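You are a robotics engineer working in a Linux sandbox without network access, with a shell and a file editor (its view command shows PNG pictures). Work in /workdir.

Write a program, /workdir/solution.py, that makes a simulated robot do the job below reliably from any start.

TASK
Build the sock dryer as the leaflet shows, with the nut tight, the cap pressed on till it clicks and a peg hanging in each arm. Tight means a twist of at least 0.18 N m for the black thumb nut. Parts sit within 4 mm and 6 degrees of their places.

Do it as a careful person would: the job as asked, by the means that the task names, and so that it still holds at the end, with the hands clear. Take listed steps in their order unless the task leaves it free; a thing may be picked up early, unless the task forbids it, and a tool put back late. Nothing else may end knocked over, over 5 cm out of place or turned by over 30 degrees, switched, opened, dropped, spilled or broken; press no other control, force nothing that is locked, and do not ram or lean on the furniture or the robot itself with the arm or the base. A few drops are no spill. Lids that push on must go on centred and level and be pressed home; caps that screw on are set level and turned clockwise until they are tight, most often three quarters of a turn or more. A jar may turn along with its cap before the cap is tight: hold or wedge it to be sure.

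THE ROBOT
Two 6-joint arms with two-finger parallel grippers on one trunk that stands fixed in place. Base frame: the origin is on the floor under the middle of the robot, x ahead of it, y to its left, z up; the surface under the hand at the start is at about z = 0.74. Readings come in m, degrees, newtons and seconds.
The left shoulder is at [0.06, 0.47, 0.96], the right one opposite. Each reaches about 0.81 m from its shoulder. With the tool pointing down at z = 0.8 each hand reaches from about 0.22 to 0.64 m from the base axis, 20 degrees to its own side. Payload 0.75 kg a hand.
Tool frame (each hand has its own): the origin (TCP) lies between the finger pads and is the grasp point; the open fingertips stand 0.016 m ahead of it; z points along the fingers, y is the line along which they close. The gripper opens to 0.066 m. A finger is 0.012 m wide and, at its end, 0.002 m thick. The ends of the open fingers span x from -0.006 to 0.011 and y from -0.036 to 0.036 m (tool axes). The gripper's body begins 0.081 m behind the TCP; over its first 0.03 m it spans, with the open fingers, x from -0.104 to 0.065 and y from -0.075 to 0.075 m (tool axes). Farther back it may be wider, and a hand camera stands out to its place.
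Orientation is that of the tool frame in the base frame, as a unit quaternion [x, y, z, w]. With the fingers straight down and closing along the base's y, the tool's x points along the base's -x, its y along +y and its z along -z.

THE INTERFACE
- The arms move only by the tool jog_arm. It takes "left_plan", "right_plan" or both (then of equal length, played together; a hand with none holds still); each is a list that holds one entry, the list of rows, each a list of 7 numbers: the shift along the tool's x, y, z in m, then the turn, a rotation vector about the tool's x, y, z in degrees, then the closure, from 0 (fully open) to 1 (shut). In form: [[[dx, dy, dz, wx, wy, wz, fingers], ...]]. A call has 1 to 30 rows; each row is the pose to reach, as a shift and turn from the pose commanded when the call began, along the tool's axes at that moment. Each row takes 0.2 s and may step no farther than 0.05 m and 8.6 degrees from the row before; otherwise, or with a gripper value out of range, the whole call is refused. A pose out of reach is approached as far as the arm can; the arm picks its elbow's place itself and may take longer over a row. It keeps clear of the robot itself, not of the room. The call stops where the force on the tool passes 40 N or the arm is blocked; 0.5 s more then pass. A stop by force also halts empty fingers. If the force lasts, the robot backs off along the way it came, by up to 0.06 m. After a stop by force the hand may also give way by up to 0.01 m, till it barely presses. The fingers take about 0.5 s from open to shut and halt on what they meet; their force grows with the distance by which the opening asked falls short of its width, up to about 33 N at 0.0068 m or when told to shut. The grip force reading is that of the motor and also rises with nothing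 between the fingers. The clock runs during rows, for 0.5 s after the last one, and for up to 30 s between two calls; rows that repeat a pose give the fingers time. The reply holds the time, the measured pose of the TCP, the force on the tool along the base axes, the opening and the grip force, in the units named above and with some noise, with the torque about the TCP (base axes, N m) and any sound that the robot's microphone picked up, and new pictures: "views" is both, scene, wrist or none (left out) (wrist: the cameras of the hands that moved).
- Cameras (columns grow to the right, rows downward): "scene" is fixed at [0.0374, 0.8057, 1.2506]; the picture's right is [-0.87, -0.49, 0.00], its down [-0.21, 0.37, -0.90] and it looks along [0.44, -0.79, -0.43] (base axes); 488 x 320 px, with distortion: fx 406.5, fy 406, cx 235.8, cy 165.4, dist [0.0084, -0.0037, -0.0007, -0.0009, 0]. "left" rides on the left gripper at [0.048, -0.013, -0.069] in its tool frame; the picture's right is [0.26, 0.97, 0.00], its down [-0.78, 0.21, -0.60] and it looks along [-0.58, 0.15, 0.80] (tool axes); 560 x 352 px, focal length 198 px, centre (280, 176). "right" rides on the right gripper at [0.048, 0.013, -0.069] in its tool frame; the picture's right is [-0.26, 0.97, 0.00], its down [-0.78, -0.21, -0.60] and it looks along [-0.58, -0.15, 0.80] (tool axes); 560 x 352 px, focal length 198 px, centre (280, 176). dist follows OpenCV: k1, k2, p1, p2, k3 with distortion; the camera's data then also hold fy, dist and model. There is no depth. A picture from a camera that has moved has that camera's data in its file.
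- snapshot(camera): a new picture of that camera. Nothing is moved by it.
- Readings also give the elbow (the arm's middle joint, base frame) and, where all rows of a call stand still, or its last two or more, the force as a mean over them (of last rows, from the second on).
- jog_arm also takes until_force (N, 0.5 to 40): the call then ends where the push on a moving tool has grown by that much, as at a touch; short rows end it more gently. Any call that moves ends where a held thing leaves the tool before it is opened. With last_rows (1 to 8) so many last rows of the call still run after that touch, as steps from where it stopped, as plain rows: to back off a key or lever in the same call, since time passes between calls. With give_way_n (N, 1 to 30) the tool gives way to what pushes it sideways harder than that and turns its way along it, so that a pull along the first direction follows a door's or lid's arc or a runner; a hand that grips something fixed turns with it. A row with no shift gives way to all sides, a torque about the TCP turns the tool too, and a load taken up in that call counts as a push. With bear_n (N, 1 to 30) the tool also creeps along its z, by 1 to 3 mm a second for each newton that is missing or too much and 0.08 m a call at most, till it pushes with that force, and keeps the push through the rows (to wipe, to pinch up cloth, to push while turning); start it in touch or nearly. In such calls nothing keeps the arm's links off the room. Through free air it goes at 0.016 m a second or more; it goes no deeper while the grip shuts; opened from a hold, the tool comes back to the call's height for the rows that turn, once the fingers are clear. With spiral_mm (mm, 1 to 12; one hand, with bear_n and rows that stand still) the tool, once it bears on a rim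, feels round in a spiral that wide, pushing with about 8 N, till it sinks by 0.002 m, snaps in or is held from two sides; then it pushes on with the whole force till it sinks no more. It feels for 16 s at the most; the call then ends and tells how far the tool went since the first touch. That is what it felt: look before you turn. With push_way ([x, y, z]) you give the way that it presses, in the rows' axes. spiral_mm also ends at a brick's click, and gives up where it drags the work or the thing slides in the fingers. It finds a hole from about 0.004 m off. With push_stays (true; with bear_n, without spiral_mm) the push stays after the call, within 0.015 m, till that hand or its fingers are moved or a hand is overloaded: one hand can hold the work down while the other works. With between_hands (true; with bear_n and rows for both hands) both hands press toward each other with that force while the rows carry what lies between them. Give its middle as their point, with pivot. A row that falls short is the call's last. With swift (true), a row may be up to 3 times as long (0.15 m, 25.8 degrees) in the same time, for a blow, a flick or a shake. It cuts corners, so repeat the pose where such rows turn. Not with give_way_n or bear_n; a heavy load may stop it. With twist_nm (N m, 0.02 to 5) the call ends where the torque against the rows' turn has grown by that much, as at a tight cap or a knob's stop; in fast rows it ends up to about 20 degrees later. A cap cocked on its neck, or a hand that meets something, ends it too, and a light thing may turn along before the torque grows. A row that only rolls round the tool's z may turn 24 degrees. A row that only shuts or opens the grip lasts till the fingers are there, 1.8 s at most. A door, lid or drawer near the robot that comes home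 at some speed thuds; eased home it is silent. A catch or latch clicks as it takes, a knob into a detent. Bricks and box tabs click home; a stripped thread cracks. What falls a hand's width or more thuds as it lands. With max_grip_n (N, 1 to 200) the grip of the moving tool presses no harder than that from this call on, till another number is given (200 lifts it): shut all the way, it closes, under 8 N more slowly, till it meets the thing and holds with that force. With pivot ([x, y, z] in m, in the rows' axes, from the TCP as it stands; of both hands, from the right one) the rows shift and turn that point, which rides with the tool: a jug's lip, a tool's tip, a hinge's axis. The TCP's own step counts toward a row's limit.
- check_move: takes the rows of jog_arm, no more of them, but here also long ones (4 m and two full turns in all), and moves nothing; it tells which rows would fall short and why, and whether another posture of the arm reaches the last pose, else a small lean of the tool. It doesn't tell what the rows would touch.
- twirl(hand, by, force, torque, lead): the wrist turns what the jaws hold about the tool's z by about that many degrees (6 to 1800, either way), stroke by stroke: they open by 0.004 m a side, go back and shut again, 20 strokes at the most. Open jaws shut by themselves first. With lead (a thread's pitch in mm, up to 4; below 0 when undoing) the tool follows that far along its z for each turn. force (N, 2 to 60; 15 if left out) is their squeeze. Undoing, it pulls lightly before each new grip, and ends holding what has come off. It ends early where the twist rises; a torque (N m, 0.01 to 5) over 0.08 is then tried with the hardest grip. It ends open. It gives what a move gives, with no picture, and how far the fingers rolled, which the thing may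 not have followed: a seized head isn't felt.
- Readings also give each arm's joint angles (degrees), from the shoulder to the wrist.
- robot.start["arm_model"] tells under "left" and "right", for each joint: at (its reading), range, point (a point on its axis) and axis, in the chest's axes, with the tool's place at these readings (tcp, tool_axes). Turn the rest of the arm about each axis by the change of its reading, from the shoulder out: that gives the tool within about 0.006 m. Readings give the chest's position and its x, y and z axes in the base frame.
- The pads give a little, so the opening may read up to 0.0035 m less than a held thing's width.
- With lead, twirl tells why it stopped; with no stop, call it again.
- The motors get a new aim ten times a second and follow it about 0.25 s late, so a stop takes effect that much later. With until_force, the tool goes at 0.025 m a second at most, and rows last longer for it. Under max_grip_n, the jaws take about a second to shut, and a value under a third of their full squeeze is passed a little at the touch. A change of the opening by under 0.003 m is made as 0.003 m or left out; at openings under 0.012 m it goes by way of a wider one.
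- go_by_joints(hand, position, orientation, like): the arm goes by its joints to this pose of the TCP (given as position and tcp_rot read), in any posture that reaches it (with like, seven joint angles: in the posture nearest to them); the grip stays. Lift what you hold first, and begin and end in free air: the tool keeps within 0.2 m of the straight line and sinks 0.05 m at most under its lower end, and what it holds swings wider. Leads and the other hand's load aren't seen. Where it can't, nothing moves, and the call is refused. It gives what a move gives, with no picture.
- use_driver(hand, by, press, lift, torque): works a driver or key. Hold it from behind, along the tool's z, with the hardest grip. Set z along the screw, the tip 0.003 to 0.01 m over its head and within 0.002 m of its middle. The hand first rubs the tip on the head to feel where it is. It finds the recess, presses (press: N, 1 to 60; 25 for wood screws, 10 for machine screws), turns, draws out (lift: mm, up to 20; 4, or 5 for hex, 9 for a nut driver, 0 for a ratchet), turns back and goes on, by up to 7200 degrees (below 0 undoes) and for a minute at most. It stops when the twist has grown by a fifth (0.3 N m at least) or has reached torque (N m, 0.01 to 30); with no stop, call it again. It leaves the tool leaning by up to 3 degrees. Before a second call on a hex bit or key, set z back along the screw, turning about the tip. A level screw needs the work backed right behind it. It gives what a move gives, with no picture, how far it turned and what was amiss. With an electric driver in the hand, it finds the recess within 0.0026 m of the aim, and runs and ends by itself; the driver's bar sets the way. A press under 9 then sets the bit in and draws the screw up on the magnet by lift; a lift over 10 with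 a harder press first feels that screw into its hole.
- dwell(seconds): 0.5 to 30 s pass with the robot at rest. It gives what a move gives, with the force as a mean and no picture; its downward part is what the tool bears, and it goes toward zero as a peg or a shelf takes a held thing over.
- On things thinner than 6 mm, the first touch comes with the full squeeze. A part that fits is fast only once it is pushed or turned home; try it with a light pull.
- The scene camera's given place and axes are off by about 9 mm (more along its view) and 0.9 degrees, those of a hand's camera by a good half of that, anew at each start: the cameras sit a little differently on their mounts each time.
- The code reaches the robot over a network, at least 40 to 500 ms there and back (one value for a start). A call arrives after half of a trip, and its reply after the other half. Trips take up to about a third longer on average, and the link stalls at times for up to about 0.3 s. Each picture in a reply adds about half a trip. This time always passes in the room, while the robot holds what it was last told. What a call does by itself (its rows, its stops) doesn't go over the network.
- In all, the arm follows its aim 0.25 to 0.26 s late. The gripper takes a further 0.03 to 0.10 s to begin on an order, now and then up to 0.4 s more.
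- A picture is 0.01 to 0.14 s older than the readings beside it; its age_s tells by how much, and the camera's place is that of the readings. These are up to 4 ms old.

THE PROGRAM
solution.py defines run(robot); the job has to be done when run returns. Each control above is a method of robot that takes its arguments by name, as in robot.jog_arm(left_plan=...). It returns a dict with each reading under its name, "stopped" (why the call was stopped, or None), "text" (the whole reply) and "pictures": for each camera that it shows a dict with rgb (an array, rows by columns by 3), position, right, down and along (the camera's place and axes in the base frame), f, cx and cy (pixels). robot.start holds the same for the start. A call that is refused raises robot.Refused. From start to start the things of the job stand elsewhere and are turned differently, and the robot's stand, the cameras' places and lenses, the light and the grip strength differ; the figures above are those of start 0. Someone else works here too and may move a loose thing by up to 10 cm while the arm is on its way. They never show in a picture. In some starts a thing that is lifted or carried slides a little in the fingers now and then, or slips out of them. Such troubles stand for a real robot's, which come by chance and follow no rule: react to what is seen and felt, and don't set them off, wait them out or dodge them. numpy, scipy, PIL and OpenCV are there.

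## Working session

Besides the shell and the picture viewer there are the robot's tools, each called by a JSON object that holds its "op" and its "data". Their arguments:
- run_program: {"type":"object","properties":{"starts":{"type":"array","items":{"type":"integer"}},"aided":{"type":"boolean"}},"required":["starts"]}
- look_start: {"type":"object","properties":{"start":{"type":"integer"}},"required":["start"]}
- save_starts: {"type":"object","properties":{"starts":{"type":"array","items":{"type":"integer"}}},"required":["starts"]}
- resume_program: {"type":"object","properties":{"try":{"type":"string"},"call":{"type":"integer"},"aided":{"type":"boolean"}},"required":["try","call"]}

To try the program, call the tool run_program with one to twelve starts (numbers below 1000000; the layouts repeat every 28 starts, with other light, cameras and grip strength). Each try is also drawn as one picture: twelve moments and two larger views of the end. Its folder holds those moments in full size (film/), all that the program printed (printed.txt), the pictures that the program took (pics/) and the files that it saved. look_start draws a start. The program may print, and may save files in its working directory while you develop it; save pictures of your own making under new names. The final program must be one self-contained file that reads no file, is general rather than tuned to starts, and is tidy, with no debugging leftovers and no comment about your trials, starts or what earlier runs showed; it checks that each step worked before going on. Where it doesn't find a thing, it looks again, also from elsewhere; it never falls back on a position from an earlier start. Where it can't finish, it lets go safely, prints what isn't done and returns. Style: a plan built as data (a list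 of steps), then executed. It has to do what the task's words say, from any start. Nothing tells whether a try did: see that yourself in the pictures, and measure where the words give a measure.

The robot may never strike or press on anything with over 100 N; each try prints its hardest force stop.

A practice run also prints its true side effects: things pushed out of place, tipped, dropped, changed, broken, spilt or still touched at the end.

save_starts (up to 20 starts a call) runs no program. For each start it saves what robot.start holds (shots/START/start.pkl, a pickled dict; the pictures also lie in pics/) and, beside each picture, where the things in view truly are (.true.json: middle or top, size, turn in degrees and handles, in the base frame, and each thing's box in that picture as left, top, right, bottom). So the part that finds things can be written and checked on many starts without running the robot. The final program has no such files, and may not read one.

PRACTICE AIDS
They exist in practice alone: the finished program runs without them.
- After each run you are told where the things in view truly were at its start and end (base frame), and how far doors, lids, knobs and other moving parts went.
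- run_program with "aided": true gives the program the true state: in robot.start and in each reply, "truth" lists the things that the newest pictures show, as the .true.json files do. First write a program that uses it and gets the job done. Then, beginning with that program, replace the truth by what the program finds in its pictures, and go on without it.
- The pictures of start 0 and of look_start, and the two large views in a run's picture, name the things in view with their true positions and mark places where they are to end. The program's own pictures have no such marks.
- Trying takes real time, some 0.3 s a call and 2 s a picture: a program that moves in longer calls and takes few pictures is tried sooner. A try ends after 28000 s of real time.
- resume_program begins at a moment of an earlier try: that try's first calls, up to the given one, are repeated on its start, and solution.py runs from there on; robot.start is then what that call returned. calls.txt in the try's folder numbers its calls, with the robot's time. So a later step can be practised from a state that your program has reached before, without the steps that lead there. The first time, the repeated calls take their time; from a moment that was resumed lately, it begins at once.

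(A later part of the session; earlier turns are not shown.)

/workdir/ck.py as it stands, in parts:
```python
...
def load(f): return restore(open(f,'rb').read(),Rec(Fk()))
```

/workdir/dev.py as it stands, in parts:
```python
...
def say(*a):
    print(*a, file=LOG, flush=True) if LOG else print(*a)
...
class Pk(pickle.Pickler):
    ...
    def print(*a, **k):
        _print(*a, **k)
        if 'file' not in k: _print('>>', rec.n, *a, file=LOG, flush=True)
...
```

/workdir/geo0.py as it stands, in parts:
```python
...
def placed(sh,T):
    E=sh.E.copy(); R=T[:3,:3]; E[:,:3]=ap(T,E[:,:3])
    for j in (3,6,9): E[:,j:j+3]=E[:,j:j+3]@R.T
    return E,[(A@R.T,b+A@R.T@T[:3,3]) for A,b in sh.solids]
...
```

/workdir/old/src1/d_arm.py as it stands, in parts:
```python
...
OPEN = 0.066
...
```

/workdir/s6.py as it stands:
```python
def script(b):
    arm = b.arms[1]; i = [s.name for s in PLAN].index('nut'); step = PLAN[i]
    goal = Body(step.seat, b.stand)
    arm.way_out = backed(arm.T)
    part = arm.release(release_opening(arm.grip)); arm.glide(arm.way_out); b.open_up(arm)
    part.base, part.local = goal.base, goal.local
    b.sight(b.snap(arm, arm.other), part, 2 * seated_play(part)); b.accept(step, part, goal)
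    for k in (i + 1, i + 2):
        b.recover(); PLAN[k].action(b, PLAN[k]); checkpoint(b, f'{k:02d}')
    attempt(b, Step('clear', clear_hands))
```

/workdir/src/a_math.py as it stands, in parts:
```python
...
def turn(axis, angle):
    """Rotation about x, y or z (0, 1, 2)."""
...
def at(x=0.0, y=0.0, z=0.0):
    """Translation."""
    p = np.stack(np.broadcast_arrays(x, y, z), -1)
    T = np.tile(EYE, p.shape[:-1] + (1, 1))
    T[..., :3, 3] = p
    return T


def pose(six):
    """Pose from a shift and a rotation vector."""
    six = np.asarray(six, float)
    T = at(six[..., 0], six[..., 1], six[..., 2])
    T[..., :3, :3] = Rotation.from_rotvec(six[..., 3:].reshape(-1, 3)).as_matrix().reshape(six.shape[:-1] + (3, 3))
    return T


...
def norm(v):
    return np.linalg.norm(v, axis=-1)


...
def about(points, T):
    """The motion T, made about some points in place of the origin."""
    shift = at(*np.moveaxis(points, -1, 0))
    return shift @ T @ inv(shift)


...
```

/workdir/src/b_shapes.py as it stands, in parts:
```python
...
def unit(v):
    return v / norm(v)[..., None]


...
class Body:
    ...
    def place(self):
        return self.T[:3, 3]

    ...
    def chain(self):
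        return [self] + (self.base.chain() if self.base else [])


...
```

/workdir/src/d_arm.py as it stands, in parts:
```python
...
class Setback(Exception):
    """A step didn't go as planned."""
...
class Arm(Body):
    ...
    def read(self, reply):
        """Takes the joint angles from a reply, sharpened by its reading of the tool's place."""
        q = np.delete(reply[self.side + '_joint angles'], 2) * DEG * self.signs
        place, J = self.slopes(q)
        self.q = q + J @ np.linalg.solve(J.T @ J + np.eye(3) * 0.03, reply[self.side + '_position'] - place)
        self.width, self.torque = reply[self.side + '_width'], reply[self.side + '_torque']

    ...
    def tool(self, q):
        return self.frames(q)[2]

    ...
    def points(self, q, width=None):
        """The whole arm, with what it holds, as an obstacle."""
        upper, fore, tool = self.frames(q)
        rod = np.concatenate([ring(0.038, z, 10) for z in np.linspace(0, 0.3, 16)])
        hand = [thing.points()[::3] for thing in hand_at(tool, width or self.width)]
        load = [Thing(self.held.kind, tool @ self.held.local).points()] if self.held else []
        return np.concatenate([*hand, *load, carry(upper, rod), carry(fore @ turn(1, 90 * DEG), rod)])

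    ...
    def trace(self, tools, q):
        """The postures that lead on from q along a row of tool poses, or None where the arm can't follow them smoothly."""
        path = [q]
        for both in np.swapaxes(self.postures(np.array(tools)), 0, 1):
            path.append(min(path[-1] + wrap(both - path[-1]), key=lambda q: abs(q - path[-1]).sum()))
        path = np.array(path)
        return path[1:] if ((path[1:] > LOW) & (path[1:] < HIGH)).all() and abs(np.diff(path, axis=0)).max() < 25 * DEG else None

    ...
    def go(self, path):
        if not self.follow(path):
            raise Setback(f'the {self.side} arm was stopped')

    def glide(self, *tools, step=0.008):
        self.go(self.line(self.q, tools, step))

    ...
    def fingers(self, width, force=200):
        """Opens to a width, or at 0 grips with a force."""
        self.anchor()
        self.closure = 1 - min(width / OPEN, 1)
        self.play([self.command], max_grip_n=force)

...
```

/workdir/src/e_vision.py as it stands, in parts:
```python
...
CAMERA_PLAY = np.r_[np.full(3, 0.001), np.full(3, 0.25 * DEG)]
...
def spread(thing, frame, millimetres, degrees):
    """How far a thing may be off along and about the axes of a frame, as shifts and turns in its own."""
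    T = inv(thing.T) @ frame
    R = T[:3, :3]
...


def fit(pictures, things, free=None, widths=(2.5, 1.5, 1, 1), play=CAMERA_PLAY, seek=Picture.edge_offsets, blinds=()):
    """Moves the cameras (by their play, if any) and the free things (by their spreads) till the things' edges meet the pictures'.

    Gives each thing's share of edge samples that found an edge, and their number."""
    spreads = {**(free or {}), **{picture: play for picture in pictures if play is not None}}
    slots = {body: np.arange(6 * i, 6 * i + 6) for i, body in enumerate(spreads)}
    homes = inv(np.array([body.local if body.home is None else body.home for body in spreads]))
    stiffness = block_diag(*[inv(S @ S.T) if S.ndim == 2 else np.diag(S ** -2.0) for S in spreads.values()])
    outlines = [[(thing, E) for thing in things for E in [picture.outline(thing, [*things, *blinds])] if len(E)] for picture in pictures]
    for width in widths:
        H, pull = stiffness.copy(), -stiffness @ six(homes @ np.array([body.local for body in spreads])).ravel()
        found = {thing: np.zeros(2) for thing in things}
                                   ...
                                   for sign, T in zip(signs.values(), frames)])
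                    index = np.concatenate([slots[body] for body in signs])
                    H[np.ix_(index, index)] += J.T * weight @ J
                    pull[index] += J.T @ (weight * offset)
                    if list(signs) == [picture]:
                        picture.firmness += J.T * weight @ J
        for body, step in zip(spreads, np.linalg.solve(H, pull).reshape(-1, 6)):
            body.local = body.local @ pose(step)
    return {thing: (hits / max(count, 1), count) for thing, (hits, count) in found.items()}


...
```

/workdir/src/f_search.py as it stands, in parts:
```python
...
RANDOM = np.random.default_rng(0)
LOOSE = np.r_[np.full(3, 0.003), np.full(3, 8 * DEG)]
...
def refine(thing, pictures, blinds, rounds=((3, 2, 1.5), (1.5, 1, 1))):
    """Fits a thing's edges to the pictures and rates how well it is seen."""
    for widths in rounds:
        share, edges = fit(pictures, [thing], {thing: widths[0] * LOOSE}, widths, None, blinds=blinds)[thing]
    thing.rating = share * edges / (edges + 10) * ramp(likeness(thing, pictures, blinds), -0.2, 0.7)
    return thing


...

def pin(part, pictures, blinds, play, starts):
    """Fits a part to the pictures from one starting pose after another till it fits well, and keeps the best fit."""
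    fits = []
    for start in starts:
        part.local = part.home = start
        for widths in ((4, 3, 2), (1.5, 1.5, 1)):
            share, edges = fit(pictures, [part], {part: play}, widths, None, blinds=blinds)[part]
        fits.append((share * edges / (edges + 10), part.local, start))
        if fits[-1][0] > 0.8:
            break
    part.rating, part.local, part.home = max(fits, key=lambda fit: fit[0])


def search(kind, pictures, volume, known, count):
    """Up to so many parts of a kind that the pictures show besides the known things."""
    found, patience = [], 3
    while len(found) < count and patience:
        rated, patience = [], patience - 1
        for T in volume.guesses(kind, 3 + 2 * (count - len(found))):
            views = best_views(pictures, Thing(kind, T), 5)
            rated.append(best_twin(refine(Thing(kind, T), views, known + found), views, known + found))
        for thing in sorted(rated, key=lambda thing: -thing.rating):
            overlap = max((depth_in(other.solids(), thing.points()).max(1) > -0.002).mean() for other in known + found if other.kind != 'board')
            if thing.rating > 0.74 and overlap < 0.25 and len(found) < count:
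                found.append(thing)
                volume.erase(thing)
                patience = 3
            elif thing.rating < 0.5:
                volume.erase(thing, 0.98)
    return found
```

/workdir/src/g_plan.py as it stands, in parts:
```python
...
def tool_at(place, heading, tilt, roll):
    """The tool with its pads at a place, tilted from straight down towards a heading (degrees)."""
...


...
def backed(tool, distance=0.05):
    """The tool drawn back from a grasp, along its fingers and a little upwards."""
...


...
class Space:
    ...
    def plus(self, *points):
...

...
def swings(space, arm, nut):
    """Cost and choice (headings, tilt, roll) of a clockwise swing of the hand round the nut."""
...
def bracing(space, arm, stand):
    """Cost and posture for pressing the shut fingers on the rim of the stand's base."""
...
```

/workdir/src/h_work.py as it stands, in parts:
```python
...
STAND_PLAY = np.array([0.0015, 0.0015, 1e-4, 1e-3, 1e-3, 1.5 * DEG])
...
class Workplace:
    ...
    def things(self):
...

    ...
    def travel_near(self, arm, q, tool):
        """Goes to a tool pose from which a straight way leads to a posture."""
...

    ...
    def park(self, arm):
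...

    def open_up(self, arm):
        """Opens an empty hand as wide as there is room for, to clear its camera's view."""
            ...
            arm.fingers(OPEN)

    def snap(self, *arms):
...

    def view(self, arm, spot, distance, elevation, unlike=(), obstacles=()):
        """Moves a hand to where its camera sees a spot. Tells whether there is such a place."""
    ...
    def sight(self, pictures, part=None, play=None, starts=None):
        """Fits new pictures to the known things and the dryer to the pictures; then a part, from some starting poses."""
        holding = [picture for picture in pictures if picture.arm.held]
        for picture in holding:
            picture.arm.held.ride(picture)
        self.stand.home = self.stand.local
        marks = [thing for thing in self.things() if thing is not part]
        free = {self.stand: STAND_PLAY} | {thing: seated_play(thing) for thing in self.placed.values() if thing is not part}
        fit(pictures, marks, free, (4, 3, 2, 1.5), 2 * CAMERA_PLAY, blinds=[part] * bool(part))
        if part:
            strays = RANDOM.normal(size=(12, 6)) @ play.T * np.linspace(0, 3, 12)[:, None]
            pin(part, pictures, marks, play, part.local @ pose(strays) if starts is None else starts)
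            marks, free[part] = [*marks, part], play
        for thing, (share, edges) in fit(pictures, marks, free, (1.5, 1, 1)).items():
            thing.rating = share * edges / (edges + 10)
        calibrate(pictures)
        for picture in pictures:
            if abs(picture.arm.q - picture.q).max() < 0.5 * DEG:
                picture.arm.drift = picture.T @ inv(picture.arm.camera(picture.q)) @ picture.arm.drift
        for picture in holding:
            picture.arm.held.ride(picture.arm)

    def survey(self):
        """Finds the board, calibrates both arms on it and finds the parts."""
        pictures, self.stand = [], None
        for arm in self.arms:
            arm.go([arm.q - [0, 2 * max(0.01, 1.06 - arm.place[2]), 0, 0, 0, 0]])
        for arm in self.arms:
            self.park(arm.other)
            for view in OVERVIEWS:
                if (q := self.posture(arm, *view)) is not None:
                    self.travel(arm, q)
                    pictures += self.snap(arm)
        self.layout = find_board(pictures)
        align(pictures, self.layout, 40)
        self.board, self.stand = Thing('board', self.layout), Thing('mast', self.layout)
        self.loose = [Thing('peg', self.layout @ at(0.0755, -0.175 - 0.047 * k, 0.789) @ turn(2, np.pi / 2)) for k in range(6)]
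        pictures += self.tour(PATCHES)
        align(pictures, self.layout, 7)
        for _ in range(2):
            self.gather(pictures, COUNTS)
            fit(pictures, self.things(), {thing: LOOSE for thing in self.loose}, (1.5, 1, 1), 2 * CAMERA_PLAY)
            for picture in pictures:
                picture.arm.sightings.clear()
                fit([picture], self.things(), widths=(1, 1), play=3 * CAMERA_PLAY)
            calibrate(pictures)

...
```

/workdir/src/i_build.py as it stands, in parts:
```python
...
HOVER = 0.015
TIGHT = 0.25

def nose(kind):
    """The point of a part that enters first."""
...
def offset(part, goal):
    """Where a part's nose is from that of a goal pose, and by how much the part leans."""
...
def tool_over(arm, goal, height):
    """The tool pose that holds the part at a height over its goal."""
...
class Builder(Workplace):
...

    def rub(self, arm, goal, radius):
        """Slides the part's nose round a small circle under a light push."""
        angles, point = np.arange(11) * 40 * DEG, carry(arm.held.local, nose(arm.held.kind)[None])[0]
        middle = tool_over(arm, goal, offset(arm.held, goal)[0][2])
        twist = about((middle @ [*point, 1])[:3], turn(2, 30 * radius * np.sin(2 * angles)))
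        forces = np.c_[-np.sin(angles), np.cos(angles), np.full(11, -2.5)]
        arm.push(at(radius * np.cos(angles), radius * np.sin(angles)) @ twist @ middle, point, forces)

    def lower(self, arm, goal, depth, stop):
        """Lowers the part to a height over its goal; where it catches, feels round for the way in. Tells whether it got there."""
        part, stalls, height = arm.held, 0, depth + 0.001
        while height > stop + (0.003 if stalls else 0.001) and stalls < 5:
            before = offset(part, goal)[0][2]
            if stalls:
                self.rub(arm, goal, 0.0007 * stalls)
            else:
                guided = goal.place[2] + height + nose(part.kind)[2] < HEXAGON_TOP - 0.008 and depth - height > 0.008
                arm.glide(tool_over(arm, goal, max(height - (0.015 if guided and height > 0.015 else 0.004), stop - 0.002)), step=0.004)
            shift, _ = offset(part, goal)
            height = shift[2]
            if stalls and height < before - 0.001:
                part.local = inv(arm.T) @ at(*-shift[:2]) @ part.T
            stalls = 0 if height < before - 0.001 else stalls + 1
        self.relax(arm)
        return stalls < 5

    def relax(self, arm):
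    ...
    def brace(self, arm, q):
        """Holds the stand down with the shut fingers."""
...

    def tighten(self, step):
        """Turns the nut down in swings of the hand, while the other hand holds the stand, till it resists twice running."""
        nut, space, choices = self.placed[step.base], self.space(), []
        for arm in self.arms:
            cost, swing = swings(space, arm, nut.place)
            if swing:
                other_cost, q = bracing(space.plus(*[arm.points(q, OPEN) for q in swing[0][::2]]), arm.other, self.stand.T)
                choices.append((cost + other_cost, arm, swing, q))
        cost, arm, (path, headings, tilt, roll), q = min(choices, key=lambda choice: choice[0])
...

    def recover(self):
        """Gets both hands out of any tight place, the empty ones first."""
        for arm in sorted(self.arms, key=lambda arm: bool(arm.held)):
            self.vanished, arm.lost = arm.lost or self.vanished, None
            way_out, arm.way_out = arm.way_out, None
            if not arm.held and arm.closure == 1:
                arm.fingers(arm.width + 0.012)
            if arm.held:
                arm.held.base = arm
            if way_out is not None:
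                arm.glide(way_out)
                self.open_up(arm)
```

{"op": "resume_program", "data": {"try": "019_start0", "call": 327, "aided": true}}

```text
start 0: the program ran to its end; ended at 1116 s after 248 calls; force stops 0; side effects: sd tip is still touched; picture: runs/024_start0/film.png
truly, at the start (base frame, m): peg dish middle [0.388, 0.349, 0.77], turned -117.0 degrees; mast sleeve middle [0.296, 0.277, 0.77], turned 25.0 degrees; mast sleeve middle [0.618, 0.274, 0.77], turned -71.0 degrees; dryer hub middle [0.339, -0.248, 0.761], turned 121.0 degrees; dryer arm middle [0.529, 0.358, 0.754], turned -111.0 degrees; hanging peg middle [0.561, -0.255, 0.789], turned -90.0 degrees; dryer arm middle [0.534, 0.279, 0.768], turned 0.0 degrees; hanging peg middle [0.561, -0.302, 0.789], turned -90.0 degrees; dryer arm middle [0.399, 0.18, 0.757], turned -171.0 degrees; hanging peg middle [0.561, -0.349, 0.789], turned -90.0 degrees; dryer arm middle [0.534, 0.187, 0.768], turned 0.0 degrees; hanging peg middle [0.561, -0.396, 0.789], turned -90.0 degrees; dryer arm middle [0.651, 0.099, 0.748], turned -77.0 degrees; hanging peg middle [0.561, -0.443, 0.789], turned -90.0 degrees; dryer arm middle [0.534, 0.095, 0.768], turned 0.0 degrees; hanging peg middle [0.561, -0.49, 0.789], turned -90.0 degrees
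truly, at the end (base frame, m): peg dish middle [0.487, -0.09, 0.79], turned -70.0 degrees; mast sleeve middle [0.487, -0.09, 0.832], turned -115.0 degrees; mast sleeve middle [0.488, -0.089, 0.874], turned -172.0 degrees; dryer hub middle [0.487, -0.089, 0.907], turned -100.0 degrees; dryer arm middle [0.53, 0.359, 0.754], turned -110.0 degrees; hanging peg middle [0.564, -0.255, 0.789], turned -90.0 degrees; dryer arm middle [0.535, 0.279, 0.768], turned 0.0 degrees; hanging peg middle [0.564, -0.302, 0.789], turned -90.0 degrees; dryer arm middle [0.4, 0.18, 0.757], turned -171.0 degrees; hanging peg middle [0.564, -0.349, 0.789], turned -90.0 degrees; dryer arm middle [0.536, 0.187, 0.768], turned 0.0 degrees; hanging peg middle [0.564, -0.396, 0.789], turned -90.0 degrees; dryer arm middle [0.651, 0.099, 0.748], turned -77.0 degrees; hanging peg middle [0.564, -0.443, 0.789], turned -90.0 degrees; dryer arm middle [0.536, 0.095, 0.768], turned 0.0 degrees; hanging peg middle [0.565, -0.49, 0.789], turned -90.0 degrees
   stroke 0 True 0.0289 [0.18, -0.09, 0.05] [ 0.481 -0.08   0.958] 22
   stroke 1 True 0.0307 [0.08, 0.11, 0.07] [ 0.481 -0.08   0.958] 22
   stroke 2 True 0.0289 [0.05, -0.05, 0.04] [ 0.481 -0.08   0.958] 22
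   stroke 3 True 0.0307 [0.11, 0.12, 0.05] [ 0.48  -0.08   0.957] 22
   stroke 4 True 0.0289 [0.16, -0.06, 0.06] [ 0.48  -0.08   0.957] 22
   stroke 5 True 0.0307 [0.21, -0.05, 0.04] [ 0.48  -0.08   0.957] 22
   stroke 6 True 0.0289 [-0.01, 0.06, 0.08] [ 0.479 -0.08   0.956] 22
   stroke 7 True 0.0307 [0.1, 0.09, 0.02] [ 0.479 -0.08   0.956] 22
   stroke 8 True 0.0296 [0.12, -0.05, 0.07] [ 0.479 -0.08   0.956] 22
   stroke 9 True 0.0303 [0.05, 0.0, 0.04] [ 0.479 -0.08   0.954] 22
   stroke 10 True 0.0303 [0.21, -0.04, 0.03] [ 0.479 -0.08   0.954] 22
   stroke 11 True 0.0289 [0.13, -0.08, 0.08] [ 0.479 -0.08   0.954] 22
   stroke 12 True 0.0311 [-0.04, -0.11, 0.05] [ 0.479 -0.08   0.953] 22
   stroke 13 True 0.0289 [0.2, -0.16, 0.07] [ 0.479 -0.08   0.953] 22
   stroke 14 True 0.0307 [0.19, -0.06, 0.08] [ 0.479 -0.08   0.953] 22
   stroke 15 True 0.0292 [0.14, -0.13, 0.05] [ 0.479 -0.08   0.952] 22
   stroke 16 True 0.0307 [0.15, -0.03, 0.05] [ 0.479 -0.08   0.952] 22
   stroke 17 True 0.0289 [0.24, -0.13, 0.02] [ 0.479 -0.08   0.952] 22
   stroke 18 True 0.0307 [0.15, -0.1, 0.05] [ 0.478 -0.08   0.951] 22
   stroke 19 True 0.0311 [0.11, -0.02, 0.32] [ 0.478 -0.08   0.951] 22
   stroke 20 False 0.0218 [-0.02, 0.05, -0.02] [ 0.478 -0.08   0.951] 22
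   stroke 21 False 0.0248 [0.01, -0.01, 0.13] [ 0.478 -0.079  0.951] 6
Traceback (most recent call last):
  File "solution.py", line 1910, in run
    script(b)
    ~~~~~~^^^
  File "solution.py", line 1924, in script
    b.recover(); PLAN[k].action(b, PLAN[k]); checkpoint(b, f'{k:02d}')
                 ~~~~~~~~~~~~~~^^^^^^^^^^^^
  File "solution.py", line 1687, in install
    self.press(arm)
    ~~~~~~~~~~^^^^^
  File "solution.py", line 1636, in press
    raise Setback(f'the {arm.held.kind} does not click')
<run_path>.Setback: the cap does not click
```

```bash
cd /workdir; cat runs/024_start0/trace.txt | grep -v '>>' | cut -c1-260; python3 - <<'E'
import pickle,numpy as np
L,st=pickle.load(open('runs/024_start0/log.pkl','rb'))
for n,name,kw,r in L:
    if name=='jog_arm' and ('twist_nm' in kw) or n>555:
        print(n,name,{k:(len(v[0]) if 'plan' in k else v) for k,v in kw.items() if k in('left_plan','right_plan','twist_nm')},r.get('time_s'),r.get('right_position'),r.get('right_contact_force'),r.get('right_torque'),r.get('right_width'),r.get('left_contact_force'),[ (t['centre'],t['yaw']) for t in r.get('truth',[]) if 'nut' in t['name'] or 'tip' in t['name'] or 'cap' in t['name']])
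print(L[-1][3].keys())
E
```

```text
   sight 333 nut 0.84 [-0.2 -0.3  0.4 -0.8 -0.  -0. ] stand 0.82 [ 1.  -0.2 -0. ] r 2.7 l 1.5 0.2s
   accept True [-0.   0.3  0.3] 0.8 0.84
   sight 340  stand 0.91 [ 0.5  0.8 -0.1] l 0.8 0.1s
   sight 349 nut 0.83 [ 0.8 -0.8  0.9  0.1 -0.  -0.2] stand 0.56 [ 1.4  0.1 -0.1] r 1.4 0.1s
   sight 367 nut 0.84 [-1.2  0.2 -1.2 -0.3 -0.4 -0.2] stand 0.61 [ 1.1  0.  -0.3] r 1.2 0.1s
   sight 385 nut 0.82 [-0.2 -0.  -1.3  0.1  0.1 -0.6] stand 0.71 [ 1.5  0.2 -0.8] r 0.5 0.1s
   sight 403 nut 0.79 [-0.3 -0.1 -1.3  0.1 -0.2 -0.7] stand 0.63 [ 1.7  0.3 -1.1] r 0.3 0.2s
   sight 421 nut 0.82 [-0.2 -0.  -1.2 -0.1  0.1 -0.3] stand 0.61 [ 1.9  0.4 -1.3] r 0.5 0.1s
   sight 439 nut 0.85 [-0.1 -0.1 -1.1 -0.4  0.4  1.1] stand 0.64 [ 2.3  0.5 -1.2] r 0.2 0.1s
   sight 457 nut 0.84 [-0.5  0.1 -1.1  0.3 -0.2  0.1] stand 0.66 [ 2.4  0.6 -1.1] r 0.3 0.1s
   STOP 471 jog_arm stopped in row 24 (right hand): the held thing left the tool; the commanded pose is now the measured one
   sight 476 nut 0.18 [-0.3  0.7  0.1  0.3  0.1 -0. ] stand 0.07 [ 2.2  0.8 -1.3] r 0.4 0.1s
   STOP 480 jog_arm stopped in row 8 (right hand): the held thing left the tool; the commanded pose is now the measured one
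CK 13 call 487 t 935 20:03:40
   pick 7.1s right w 0.017 part [ 0.49  -0.215  0.76 ] pad [-0.     0.     0.001] z [ 0.38  0.05 -0.92] q [ 33.  36.  97. -19.  29.  42.]
   sight 491 cap 0.72 [-0.1  0.1  0.6 -2.2 -1.9  8.6] stand 0.00 [ 1.4  0.9 -1.3] r 1.2 0.1s
   take 496 right True 0.017 0.0166 [-0.4  0.2 -0.5  0.1 -0.1 -0.2]
   from_hand 0.1s right (0, (array([43., 33., 59., -4., 70., 17.]), np.float64(0.968)))
   sight 502 cap 0.84 [ 0.1 -0.4 -1.7 -1.   0.5 -0. ] stand 0.17 [ 0.8  0.8 -0.6] r 1.2 l 1.9 0.3s
   sight 507 cap 0.83 [ 0.4 -0.1  0.2 -0.6 -0.7 -0. ] stand 0.12 [ 0.7 -0.3 -1.5] r 0.2 l 1.4 0.2s
   rub 514 0.7 [ 0.9  1.5 13.3] [-3.9  3.4 13.1]
   rub 515 1.4 [-3.9  3.4 13.1] [-5.4  3.  13.6]
   rub 517 2.1 [-5.4  3.  13.6] [-4.3  6.3 14. ]
   rub 519 2.8 [-4.3  6.3 14. ] [-4.7  6.9 15.6]
   lower 520 False [ 0.5  0.  17.3] [-4.4  6.4 15.5]
   sight 524 cap 0.72 [-0.  -0.2  0.3  0.5  0.4 -0. ] stand 0.09 [ 0.6 -1.4 -1.8] r 0.1 l 2.1 0.3s
   sight 531 cap 0.62 [ 0.2 -0.3 -0.  -0.   0.1  0.2] stand 0.12 [-0.2 -2.3 -2.3] r 0.3 l 2.2 0.3s
   rub 535 0.7 [ 1.8  1.5 12.9] [-2.   2.9 13.2]
   rub 536 1.4 [-2.   2.9 13.2] [-4.5  6.1 14. ]
   rub 538 2.1 [-4.5  6.1 14. ] [-4.1  6.1 14.1]
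   rub 540 2.8 [-4.1  6.1 14.1] [-3.4  6.9 15.3]
   lower 541 False [-0.2 -0.3 17.3] [-4.2  6.8 13.6]
   sight 546 cap 0.78 [ 0.4  0.8 -0.7 -2.4 -3.2 -0.1] stand 0.52 [ 1.7 -5.2 -3.7] r 1.0 l 3.4 0.3s
   sight 553 cap 0.61 [-1.   0.1 -0.8 -0.6 -0.1  0. ] stand 0.61 [ 1.  -4.3 -5.3] r 0.9 l 4.6 0.3s
   rub 559 0.7 [ 0.7  0.4 11.9] [-2.4  2.7 12.3]
   rub 560 1.4 [-2.4  2.7 12.3] [-2.9  4.9 13.5]
   rub 562 2.1 [-2.9  4.9 13.5] [-2.6  5.6 11.1]
   lower 565 True [ 0.4 -0.2 17.7] [1.7 1.5 6.8]
   sight 568 cap 0.37 [ 2.3 -4.4 -3.4 -7.2 -0.6 -1.7] stand 0.46 [ 0.5 -4.8 -6.8] r 0.4 l 1.5 0.3s
  File "solution.py", line 1910, in run
    script(b)
    ~~~~~~^^^
  File "solution.py", line 1924, in script
    b.recover(); PLAN[k].action(b, PLAN[k]); checkpoint(b, f'{k:02d}')
                 ~~~~~~~~~~~~~~^^^^^^^^^^^^
  File "solution.py", line 1687, in install
    self.press(arm)
    ~~~~~~~~~~^^^^^
  File "solution.py", line 1636, in press
    raise Setback(f'the {arm.held.kind} does not click')
<run_path>.Setback: the cap does not click

353 jog_arm {'right_plan': 24, 'twist_nm': 0.25} 611.4 [0.4902, -0.0852, 0.9701] [-0.5, -3.0, -0.1] [0.18, -0.09, 0.05] 0.0289 [-0.6, -1.1, 11.8] [([0.488, -0.08, 0.957], 59.0), ([0.499, -0.215, 0.759], 0.0)]
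358 jog_arm {'right_plan': 24, 'twist_nm': 0.25} 625.6 [0.4889, -0.085, 0.9711] [-3.6, -3.2, -0.4] [0.08, 0.11, 0.07] 0.0307 [0.7, -0.9, 12.6] [([0.488, -0.08, 0.956], -50.0), ([0.499, -0.215, 0.759], 0.0)]
363 jog_arm {'right_plan': 24, 'twist_nm': 0.25} 639.7 [0.4905, -0.0853, 0.9719] [-1.4, -2.9, -0.5] [0.05, -0.05, 0.04] 0.0289 [0.0, -0.1, 11.8] [([0.488, -0.08, 0.956], -165.0), ([0.499, -0.215, 0.759], 0.0)]
371 jog_arm {'right_plan': 24, 'twist_nm': 0.25} 655.7 [0.489, -0.0848, 0.97] [-3.2, -4.2, 0.1] [0.11, 0.12, 0.05] 0.0307 [0.0, -0.1, 12.6] []
376 jog_arm {'right_plan': 24, 'twist_nm': 0.25} 669.9 [0.4903, -0.0853, 0.9696] [-2.3, -2.9, 0.5] [0.16, -0.06, 0.06] 0.0289 [0.0, -0.3, 11.9] []
381 jog_arm {'right_plan': 24, 'twist_nm': 0.25} 684.1 [0.4898, -0.0851, 0.9698] [-2.9, -4.1, 0.2] [0.21, -0.05, 0.04] 0.0307 [0.6, 0.1, 12.7] []
389 jog_arm {'right_plan': 24, 'twist_nm': 0.25} 700.6 [0.4902, -0.0853, 0.9693] [0.3, -1.5, 0.1] [-0.01, 0.06, 0.08] 0.0289 [-0.7, -0.6, 13.7] []
394 jog_arm {'right_plan': 24, 'twist_nm': 0.25} 714.7 [0.489, -0.085, 0.9696] [-4.0, -3.8, 0.0] [0.1, 0.09, 0.02] 0.0307 [-0.3, 0.1, 13.2] []
399 jog_arm {'right_plan': 24, 'twist_nm': 0.25} 729.2 [0.4897, -0.0851, 0.9692] [-1.3, -2.1, 0.1] [0.12, -0.05, 0.07] 0.0296 [0.1, -0.4, 14.1] []
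407 jog_arm {'right_plan': 24, 'twist_nm': 0.25} 745.0 [0.4897, -0.0851, 0.9682] [-2.1, -1.9, -0.5] [0.05, 0.0, 0.04] 0.0303 [0.5, 0.5, 13.7] []
412 jog_arm {'right_plan': 24, 'twist_nm': 0.25} 758.9 [0.4893, -0.0849, 0.968] [-4.5, -4.7, 0.4] [0.21, -0.04, 0.03] 0.0303 [-0.5, 0.0, 12.5] []
417 jog_arm {'right_plan': 24, 'twist_nm': 0.25} 774.1 [0.4907, -0.0852, 0.9685] [-2.3, -3.3, 0.4] [0.13, -0.08, 0.08] 0.0289 [0.4, -0.3, 12.1] []
425 jog_arm {'right_plan': 24, 'twist_nm': 0.25} 790.5 [0.4903, -0.0852, 0.9681] [-2.6, -3.1, -0.3] [-0.04, -0.11, 0.05] 0.0311 [-0.3, 0.2, 12.5] []
430 jog_arm {'right_plan': 24, 'twist_nm': 0.25} 805.2 [0.4905, -0.0852, 0.9675] [-2.3, -2.5, 0.1] [0.2, -0.16, 0.07] 0.0289 [-0.5, 0.8, 13.1] []
435 jog_arm {'right_plan': 24, 'twist_nm': 0.25} 819.3 [0.4903, -0.0854, 0.9683] [-4.0, -3.8, 0.0] [0.19, -0.06, 0.08] 0.0307 [0.0, 0.0, 13.1] []
443 jog_arm {'right_plan': 24, 'twist_nm': 0.25} 836.3 [0.49, -0.0852, 0.9666] [-2.5, -3.9, -0.5] [0.14, -0.13, 0.05] 0.0292 [0.0, 0.7, 13.0] []
448 jog_arm {'right_plan': 24, 'twist_nm': 0.25} 850.1 [0.49, -0.0852, 0.9661] [-3.4, -3.4, 0.3] [0.15, -0.03, 0.05] 0.0307 [-0.4, -0.1, 12.6] []
453 jog_arm {'right_plan': 24, 'twist_nm': 0.25} 864.0 [0.4906, -0.0853, 0.9668] [-3.2, -3.3, 0.4] [0.24, -0.13, 0.02] 0.0289 [0.1, -0.3, 13.7] []
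461 jog_arm {'right_plan': 24, 'twist_nm': 0.25} 880.0 [0.4902, -0.0854, 0.9652] [-3.6, -2.5, 0.2] [0.15, -0.1, 0.05] 0.0307 [-0.5, 0.6, 12.0] []
466 jog_arm {'right_plan': 24, 'twist_nm': 0.25} 895.2 [0.4891, -0.0849, 0.966] [-1.7, -4.7, 0.4] [0.11, -0.02, 0.32] 0.0311 [0.3, -0.4, 13.1] []
471 jog_arm {'right_plan': 24, 'twist_nm': 0.25} 911.3 [0.5059, -0.0996, 0.9669] [0.3, -0.1, -0.8] [-0.02, 0.05, -0.02] 0.0218 [-0.7, 0.9, 0.0] []
480 jog_arm {'right_plan': 24, 'twist_nm': 0.25} 925.0 [0.4903, -0.0789, 0.9674] [4.6, 2.4, 0.8] [0.01, -0.01, 0.13] 0.0248 [0.4, 0.3, -0.1] []
556 jog_arm {'right_plan': 2} 1077.2 [0.487, -0.088, 0.9995] [1.1, 0.9, -0.5] [-0.02, 0.02, -0.01] 0.0166 [-0.7, 0.5, 0.7] []
557 jog_arm {'right_plan': 3} 1078.5 [0.4873, -0.0874, 0.9941] [2.3, 3.3, 0.3] [-0.02, 0.04, -0.02] 0.0166 [-1.3, -0.5, 0.1] []
558 jog_arm {'right_plan': 3} 1079.7 [0.4871, -0.0876, 0.9936] [-1.2, -1.5, 4.0] [0.03, -0.07, 0.02] 0.0166 [-0.9, 0.5, 0.3] []
559 jog_arm {'right_plan': 18} 1083.9 [0.4842, -0.0852, 0.9941] [1.0, 1.4, 1.4] [-0.03, 0.06, -0.01] 0.0166 [0.2, -0.5, 0.3] []
560 jog_arm {'right_plan': 27} 1089.9 [0.4838, -0.0829, 0.9953] [0.3, 0.8, -0.9] [0.04, -0.06, 0.01] 0.0166 [-0.2, -0.1, 0.7] []
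561 jog_arm {'right_plan': 30} 1096.5 [0.4877, -0.0909, 0.9964] [-2.8, -3.5, -0.9] [0.04, 0.01, -0.03] 0.0166 [-0.7, 0.1, 0.4] []
562 jog_arm {'right_plan': 8} 1098.7 [0.4841, -0.0824, 0.993] [2.2, 1.5, 1.0] [-0.02, -0.01, -0.01] 0.0166 [0.1, 1.1, 0.7] []
563 jog_arm {'right_plan': 7} 1100.7 [0.484, -0.0826, 0.9892] [-2.2, -2.8, -0.9] [0.07, 0.0, 0.0] 0.0166 [-1.0, 0.1, 0.2] []
564 jog_arm {'right_plan': 3} 1101.9 [0.4857, -0.0811, 0.9884] [-0.5, 0.3, 6.4] [-0.13, 0.06, -0.05] 0.0166 [-0.4, -0.1, -0.3] []
565 jog_arm {'right_plan': 3} 1103.1 [0.486, -0.0808, 0.9885] [0.3, 1.4, 1.4] [-0.01, 0.02, 0.01] 0.0166 [-0.4, 0.2, 0.0] []
566 dwell {} 1104.2 [0.486, -0.0808, 0.9886] [1.7, 0.7, 0.6] [0.0, 0.03, -0.04] 0.0166 [0.0, 0.4, 0.0] []
567 snapshot {} None None None None None None []
568 snapshot {} None None None None None None []
569 jog_arm {'right_plan': 5} 1106.5 [0.4838, -0.0806, 0.9854] [-0.4, 0.2, 1.2] [0.01, -0.02, 0.02] 0.0166 [-0.4, -0.1, 0.3] []
570 jog_arm {'right_plan': 4} 1107.9 [0.4819, -0.0802, 0.9805] [-0.4, 1.3, 7.4] [-0.08, 0.08, -0.01] 0.0166 [-1.0, -0.2, -0.1] []
571 jog_arm {'right_plan': 4} 1109.3 [0.482, -0.0802, 0.9804] [-1.4, -1.1, 12.0] [-0.03, -0.01, 0.05] 0.0166 [-0.2, 0.8, -0.4] []
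572 jog_arm {'right_plan': 4} 1110.8 [0.4821, -0.08, 0.9802] [1.9, 0.5, 17.9] [-0.13, 0.03, -0.04] 0.0166 [-1.0, 0.3, 1.0] []
573 jog_arm {'right_plan': 4} 1112.2 [0.4821, -0.08, 0.9801] [0.4, 2.1, 21.0] [-0.04, -0.09, 0.02] 0.0166 [-1.7, 0.2, 0.1] []
574 jog_arm {'right_plan': 4} 1113.7 [0.4819, -0.0798, 0.9799] [2.1, 2.2, 27.2] [-0.16, -0.06, 0.05] 0.0166 [0.2, 0.7, -0.8] []
575 jog_arm {'right_plan': 10} 1116.3 [0.4821, -0.0793, 0.9799] [2.2, 2.0, 0.4] [-0.04, 0.0, -0.03] 0.0166 [0.3, 0.7, 0.0] []
dict_keys(['stopped', 'text', 'time_s', 'left_position', 'left_tcp_rot', 'left_contact_force', 'left_torque', 'left_width', 'left_grip_force', 'left_joint angles', 'left_elbow', 'right_position', 'right_tcp_rot', 'right_contact_force', 'right_torque', 'right_width', 'right_grip_force', 'right_joint angles', 'right_elbow', "right joints allow a turn about the tool's z of", 'chest position', 'chest axes', 'truth', 'pictures'])
```

View /workdir/runs/024_start0/film.png

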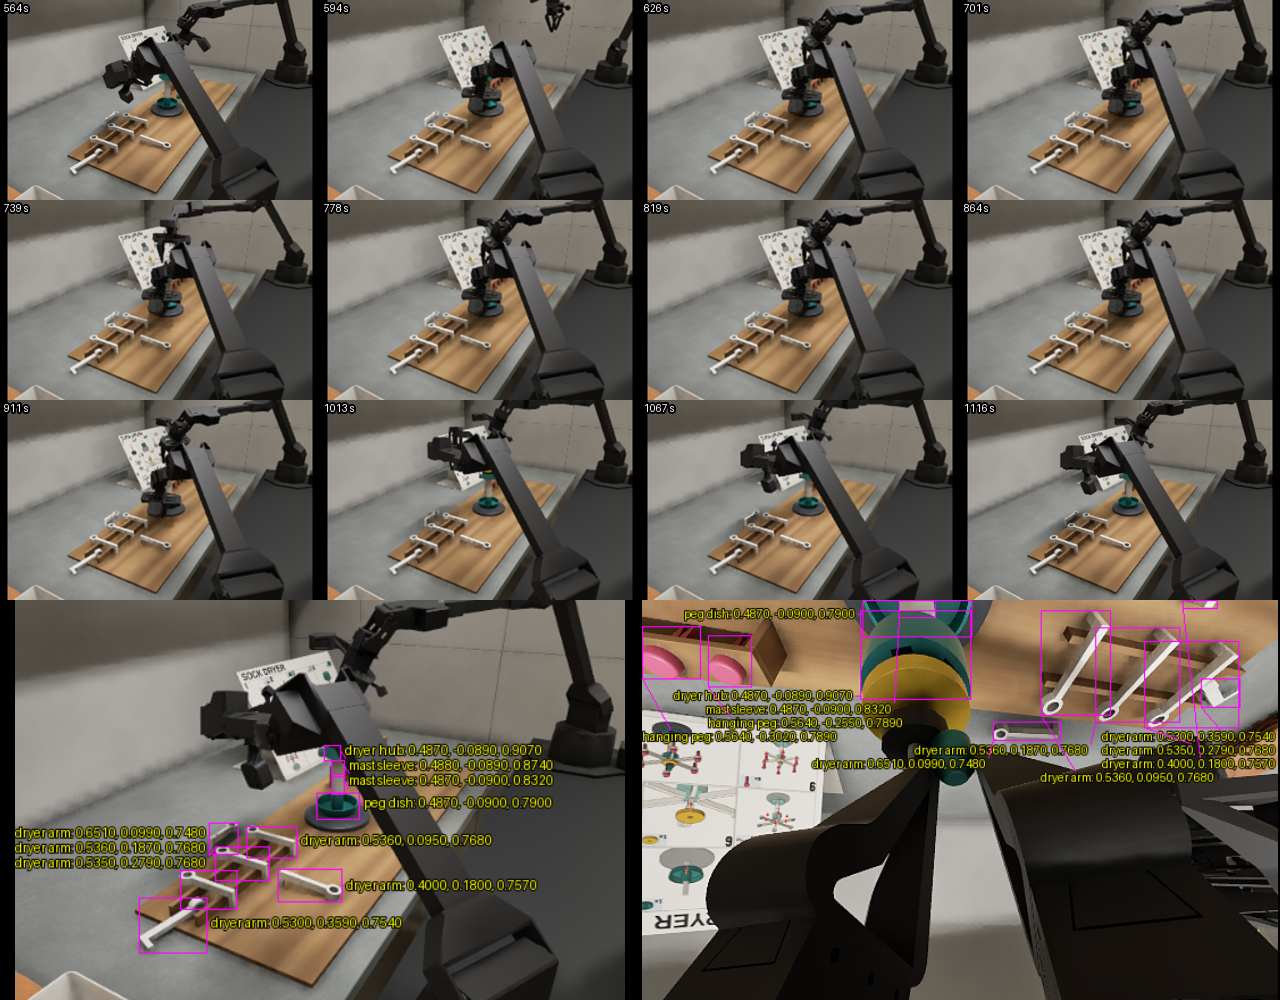

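```bash
cd /workdir && python3 - <<'E'
def sub(f,a,b):
    s=open(f).read(); assert s.count(a)==1,(f,a,s.count(a)); open(f,'w').write(s.replace(a,b))
def between(f,a,b,new):
    s=open(f).read(); i=s.index(a); j=s.index(b,i); open(f,'w').write(s[:i]+new+s[j:])
between('src/f_search.py','def pin(','def search(','''def pin(part, pictures, things, play, starts, enough=0.8):
    """Fits a part, with the things that ride on it, from one starting pose after another till it fits well; keeps the best fit."""
    group, fits = [part] + [thing for thing in things if part in thing.chain()[1:]], []
    for start in starts:
        part.local = part.home = start
        for widths in ((4, 3, 2), (1.5, 1.5, 1)):
            found = fit(pictures, group, {part: play}, widths, None, blinds=[thing for thing in things if thing not in group])
        fits.append((rate(*found.values()), part.local, start))
        if fits[-1][0] > enough:
            break
    part.rating, part.local, part.home = max(fits, key=lambda fit: fit[0])


''')
sub('src/f_search.py','''        share, edges = fit(pictures, [thing], {thing: widths[0] * LOOSE}, widths, None, blinds=blinds)[thing]
    thing.rating = share * edges / (edges + 10) * ramp''','''        found = fit(pictures, [thing], {thing: widths[0] * LOOSE}, widths, None, blinds=blinds)
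    thing.rating = rate(found[thing]) * ramp''')
sub('src/e_vision.py','''    return {thing: (hits / max(count, 1), count) for thing, (hits, count) in found.items()}
''','''    return found


def rate(*counts):
    """How well some things fit, from 0 to 1."""
    hits, samples = np.sum(counts, 0)
    return hits / (samples + 10)
''')
sub('src/e_vision.py',"Gives each thing's share of edge samples that found an edge, and their number.","Gives for each thing how many of its edge samples found an edge, and how many are in view.")
between('src/h_work.py','        fit(pictures, marks, free, (4, 3, 2, 1.5)','        if part:','''        found = fit(pictures, marks, free, (4, 3, 2, 1.5, 1), 2 * CAMERA_PLAY, blinds=[part] * bool(part))
        dryer = [found[thing] for thing in free]
        if rate(*dryer) < 0.45 and np.sum(dryer, 0)[1] > 100:
            self.find_stand(pictures)
            fit(pictures, marks, free, (2, 1.5, 1), 2 * CAMERA_PLAY, blinds=[part] * bool(part))
''')
sub('src/h_work.py','''        for thing, (share, edges) in fit(pictures, marks, free, (1.5, 1, 1)).items():
            thing.rating = share * edges / (edges + 10)
''','''        for thing, counts in fit(pictures, marks, free, (1.5, 1, 1)).items():
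            thing.rating = rate(counts)
''')
sub('src/h_work.py','''    def survey(self):''','''    def find_stand(self, pictures):
        """Looks for the stand round its last known pose; it is taken to have moved only if it fits much better there."""
        before = self.stand.home
        for thing in [*pictures, *self.placed.values()]:
            thing.local = thing.home
        pin(self.stand, pictures, self.things(), 2 * STAND_PLAY, [before])
        rating, strays = self.stand.rating, RANDOM.normal(size=(80, 6)) * [1, 1, 0, 0, 0, 15] * np.linspace(0.003, 0.015, 80)[:, None]
        pin(self.stand, pictures, self.things(), 2 * STAND_PLAY, before @ pose(strays), 0.65)
        self.stand.local = self.stand.home = self.stand.local if self.stand.rating > rating + 0.15 else before

    def survey(self):''')
between('src/i_build.py','    def rub(','    def lower(','''    def rub(self, arm, goal, aside):
        """Sweeps the part's nose over the mouth under a light push, the way that the arm is soft, on lines to either side."""
        middle = tool_over(arm, goal, offset(arm.held, goal)[0][2] - 0.003)
        outward = unit((goal.place - arm.shoulder[:3, 3]) * [1, 1, 0])
        point = (middle @ arm.held.local @ [*nose(arm.held.kind), 1])[:3]
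        arm.glide(*[at(*out * aside * outward + across * 0.006 * np.cross(outward, [0, 0, 1])) @ about(point, turn(2, 40 * aside * out * across)) @ middle
                    for out, across in ((1, 0), (1, 1), (1, -1), (-1, -1), (-1, 1), (-1, 0))], step=0.003)

''')
sub('src/i_build.py',"self.rub(arm, goal, 0.0007 * stalls)","self.rub(arm, goal, 0.0008 * stalls - 0.0004)")
sub('src/i_build.py',"and stalls < 5:","and stalls < 4:")
sub('src/i_build.py',"return stalls < 5","return stalls < 4")
sub('src/d_arm.py',"self.width, self.torque = reply[self.side + '_width'], reply[self.side + '_torque']","self.width, self.force, self.torque = (reply[f'{self.side}_{name}'] for name in ('width', 'contact_force', 'torque'))")
between('src/i_build.py','    def tighten(','    def recover(','''    def wind(self, arm, nut, path):
        """Turns the gripped nut along a swing, in smaller steps as it nears its seat and as it resists. Tells whether it is tight."""
        done, twist = 0, 0
        while done < len(path) - 1 and twist < TIGHT:
            last = min(done + (1 if twist > 0.13 else 4 if nut.place[2] < NUT_SEAT + 0.0025 else 100), len(path) - 1)
            arm.go(path[last:done:-3][::-1])
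            done, twist = last, (arm.torque + np.cross(arm.place - nut.place, arm.force))[2]
            DEBUG(self, arm, done, twist)
        return twist >= TIGHT

    def tighten(self, step):
        """Turns the nut down in swings of the hand, while the other hand holds the stand, till it resists in two swings running."""
        nut, space, choices = self.placed[step.base], self.space(), []
        for arm in self.arms:
            cost, swing = swings(space, arm, nut.place)
            if swing:
                other_cost, q = bracing(space.plus(*[arm.points(q, OPEN) for q in swing[0][::2]]), arm.other, self.stand.T)
                choices.append((cost + other_cost, arm, swing, q))
        cost, arm, (path, headings, tilt, roll), q = min(choices, key=lambda choice: choice[0])
        self.park(arm)
        self.brace(arm.other, q)
        self.travel_near(arm, path[0], backed(arm.tool(path[0])))
        arm.way_out, resisted = arm.T, 0
        for stroke in range(int(10 * 360 / np.ptp(headings))):
            if stroke % 2 == 0:
                self.open_up(arm)
                self.sight(self.snap(arm), nut, spread(nut, at(*nut.place), (0.3, 0.3, 1.5), (0.5, 0.5, 1)))
                arm.fingers(0.044)
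            path = arm.trace(tool_at(at(*nut.place) @ at(z=0.0025), np.arange(headings[0], headings[-1] - 1, -2.5), tilt, roll), path[0])
            arm.go(path[:np.argmin(norm(path - arm.q)) + 1:3][::-1])
            arm.fingers(0.025)
            resisted = resisted + 1 if self.wind(arm, nut, path) else 0
            self.relax(arm)
            arm.fingers(0.044)
            if resisted == 2:
                break
        arm.way_out = backed(arm.T)
        self.recover()
        if resisted < 2:
            raise Setback('the nut does not get tight')

''')
sub('src/i_build.py',"TIGHT = 0.25","TIGHT, NUT_SEAT = 0.5, 0.950")
E
cat >> dev.py <<'E'
def DEBUG(b, arm, done, twist):
    r = b.robot.log[-1][3]
    say('   wind', b.robot.n, done, round(twist, 2), arm.torque, arm.force, arm.width, arm.other.force, [(t['centre'], t['yaw']) for t in r.get('truth', []) if 'nut' in t['name'] or 'hub' in t['name']])
E
python3 mk.py s6.py ck_n019.pkl
```

```text
(no output)
```

{"op": "resume_program", "data": {"try": "019_start0", "call": 327, "aided": true}}

```text
start 0: the program ran to its end; ended at 1082 s after 272 calls; force stops 0; side effects: dryer board is still touched; sd nut is still touched; picture: runs/025_start0/film.png
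truly, at the start (base frame, m): peg dish middle [0.388, 0.349, 0.77], turned -117.0 degrees; mast sleeve middle [0.296, 0.277, 0.77], turned 25.0 degrees; mast sleeve middle [0.618, 0.274, 0.77], turned -71.0 degrees; dryer hub middle [0.339, -0.248, 0.761], turned 121.0 degrees; dryer arm middle [0.529, 0.358, 0.754], turned -111.0 degrees; hanging peg middle [0.561, -0.255, 0.789], turned -90.0 degrees; dryer arm middle [0.534, 0.279, 0.768], turned 0.0 degrees; hanging peg middle [0.561, -0.302, 0.789], turned -90.0 degrees; dryer arm middle [0.399, 0.18, 0.757], turned -171.0 degrees; hanging peg middle [0.561, -0.349, 0.789], turned -90.0 degrees; dryer arm middle [0.534, 0.187, 0.768], turned 0.0 degrees; hanging peg middle [0.561, -0.396, 0.789], turned -90.0 degrees; dryer arm middle [0.651, 0.099, 0.748], turned -77.0 degrees; hanging peg middle [0.561, -0.443, 0.789], turned -90.0 degrees; dryer arm middle [0.534, 0.095, 0.768], turned 0.0 degrees; hanging peg middle [0.561, -0.49, 0.789], turned -90.0 degrees
truly, at the end (base frame, m): peg dish middle [0.486, -0.088, 0.792], turned -66.0 degrees; mast sleeve middle [0.484, -0.088, 0.834], turned -111.0 degrees; mast sleeve middle [0.482, -0.089, 0.876], turned -168.0 degrees; dryer hub middle [0.481, -0.09, 0.909], turned -96.0 degrees; dryer arm middle [0.53, 0.359, 0.754], turned -110.0 degrees; hanging peg middle [0.563, -0.255, 0.789], turned -90.0 degrees; dryer arm middle [0.535, 0.279, 0.768], turned 0.0 degrees; hanging peg middle [0.564, -0.302, 0.789], turned -90.0 degrees; dryer arm middle [0.4, 0.18, 0.757], turned -171.0 degrees; hanging peg middle [0.564, -0.349, 0.789], turned -90.0 degrees; dryer arm middle [0.535, 0.187, 0.768], turned 0.0 degrees; dryer arm middle [0.651, 0.099,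 0.748], turned -77.0 degrees; dryer arm middle [0.536, 0.095, 0.768], turned 0.0 degrees; clamp disc middle [0.48, -0.089, 0.934], turned -125.0 degrees; black thumb nut middle [0.48, -0.09, 0.952], turned 162.0 degrees; sock dryer board middle [0.458, -0.08, 0.773], turned -90.0 degrees
Traceback (most recent call last):
  File "solution.py", line 1954, in script
    b.recover(); PLAN[k].action(b, PLAN[k]); checkpoint(b, f'{k:02d}')
                 ~~~~~~~~~~~~~~^^^^^^^^^^^^
  File "solution.py", line 1761, in tighten
    resisted = resisted + 1 if self.wind(arm, nut, path) else 0
                               ~~~~~~~~~^^^^^^^^^^^^^^^^
  File "solution.py", line 1735, in wind
    arm.go(path[last:done:-3][::-1])
    ~~~~~~^^^^^^^^^^^^^^^^^^^^^^^^^^
  File "solution.py", line 534, in go
    raise Setback(f'the {self.side} arm was stopped')
<run_path>.Setback: the right arm was stopped
```

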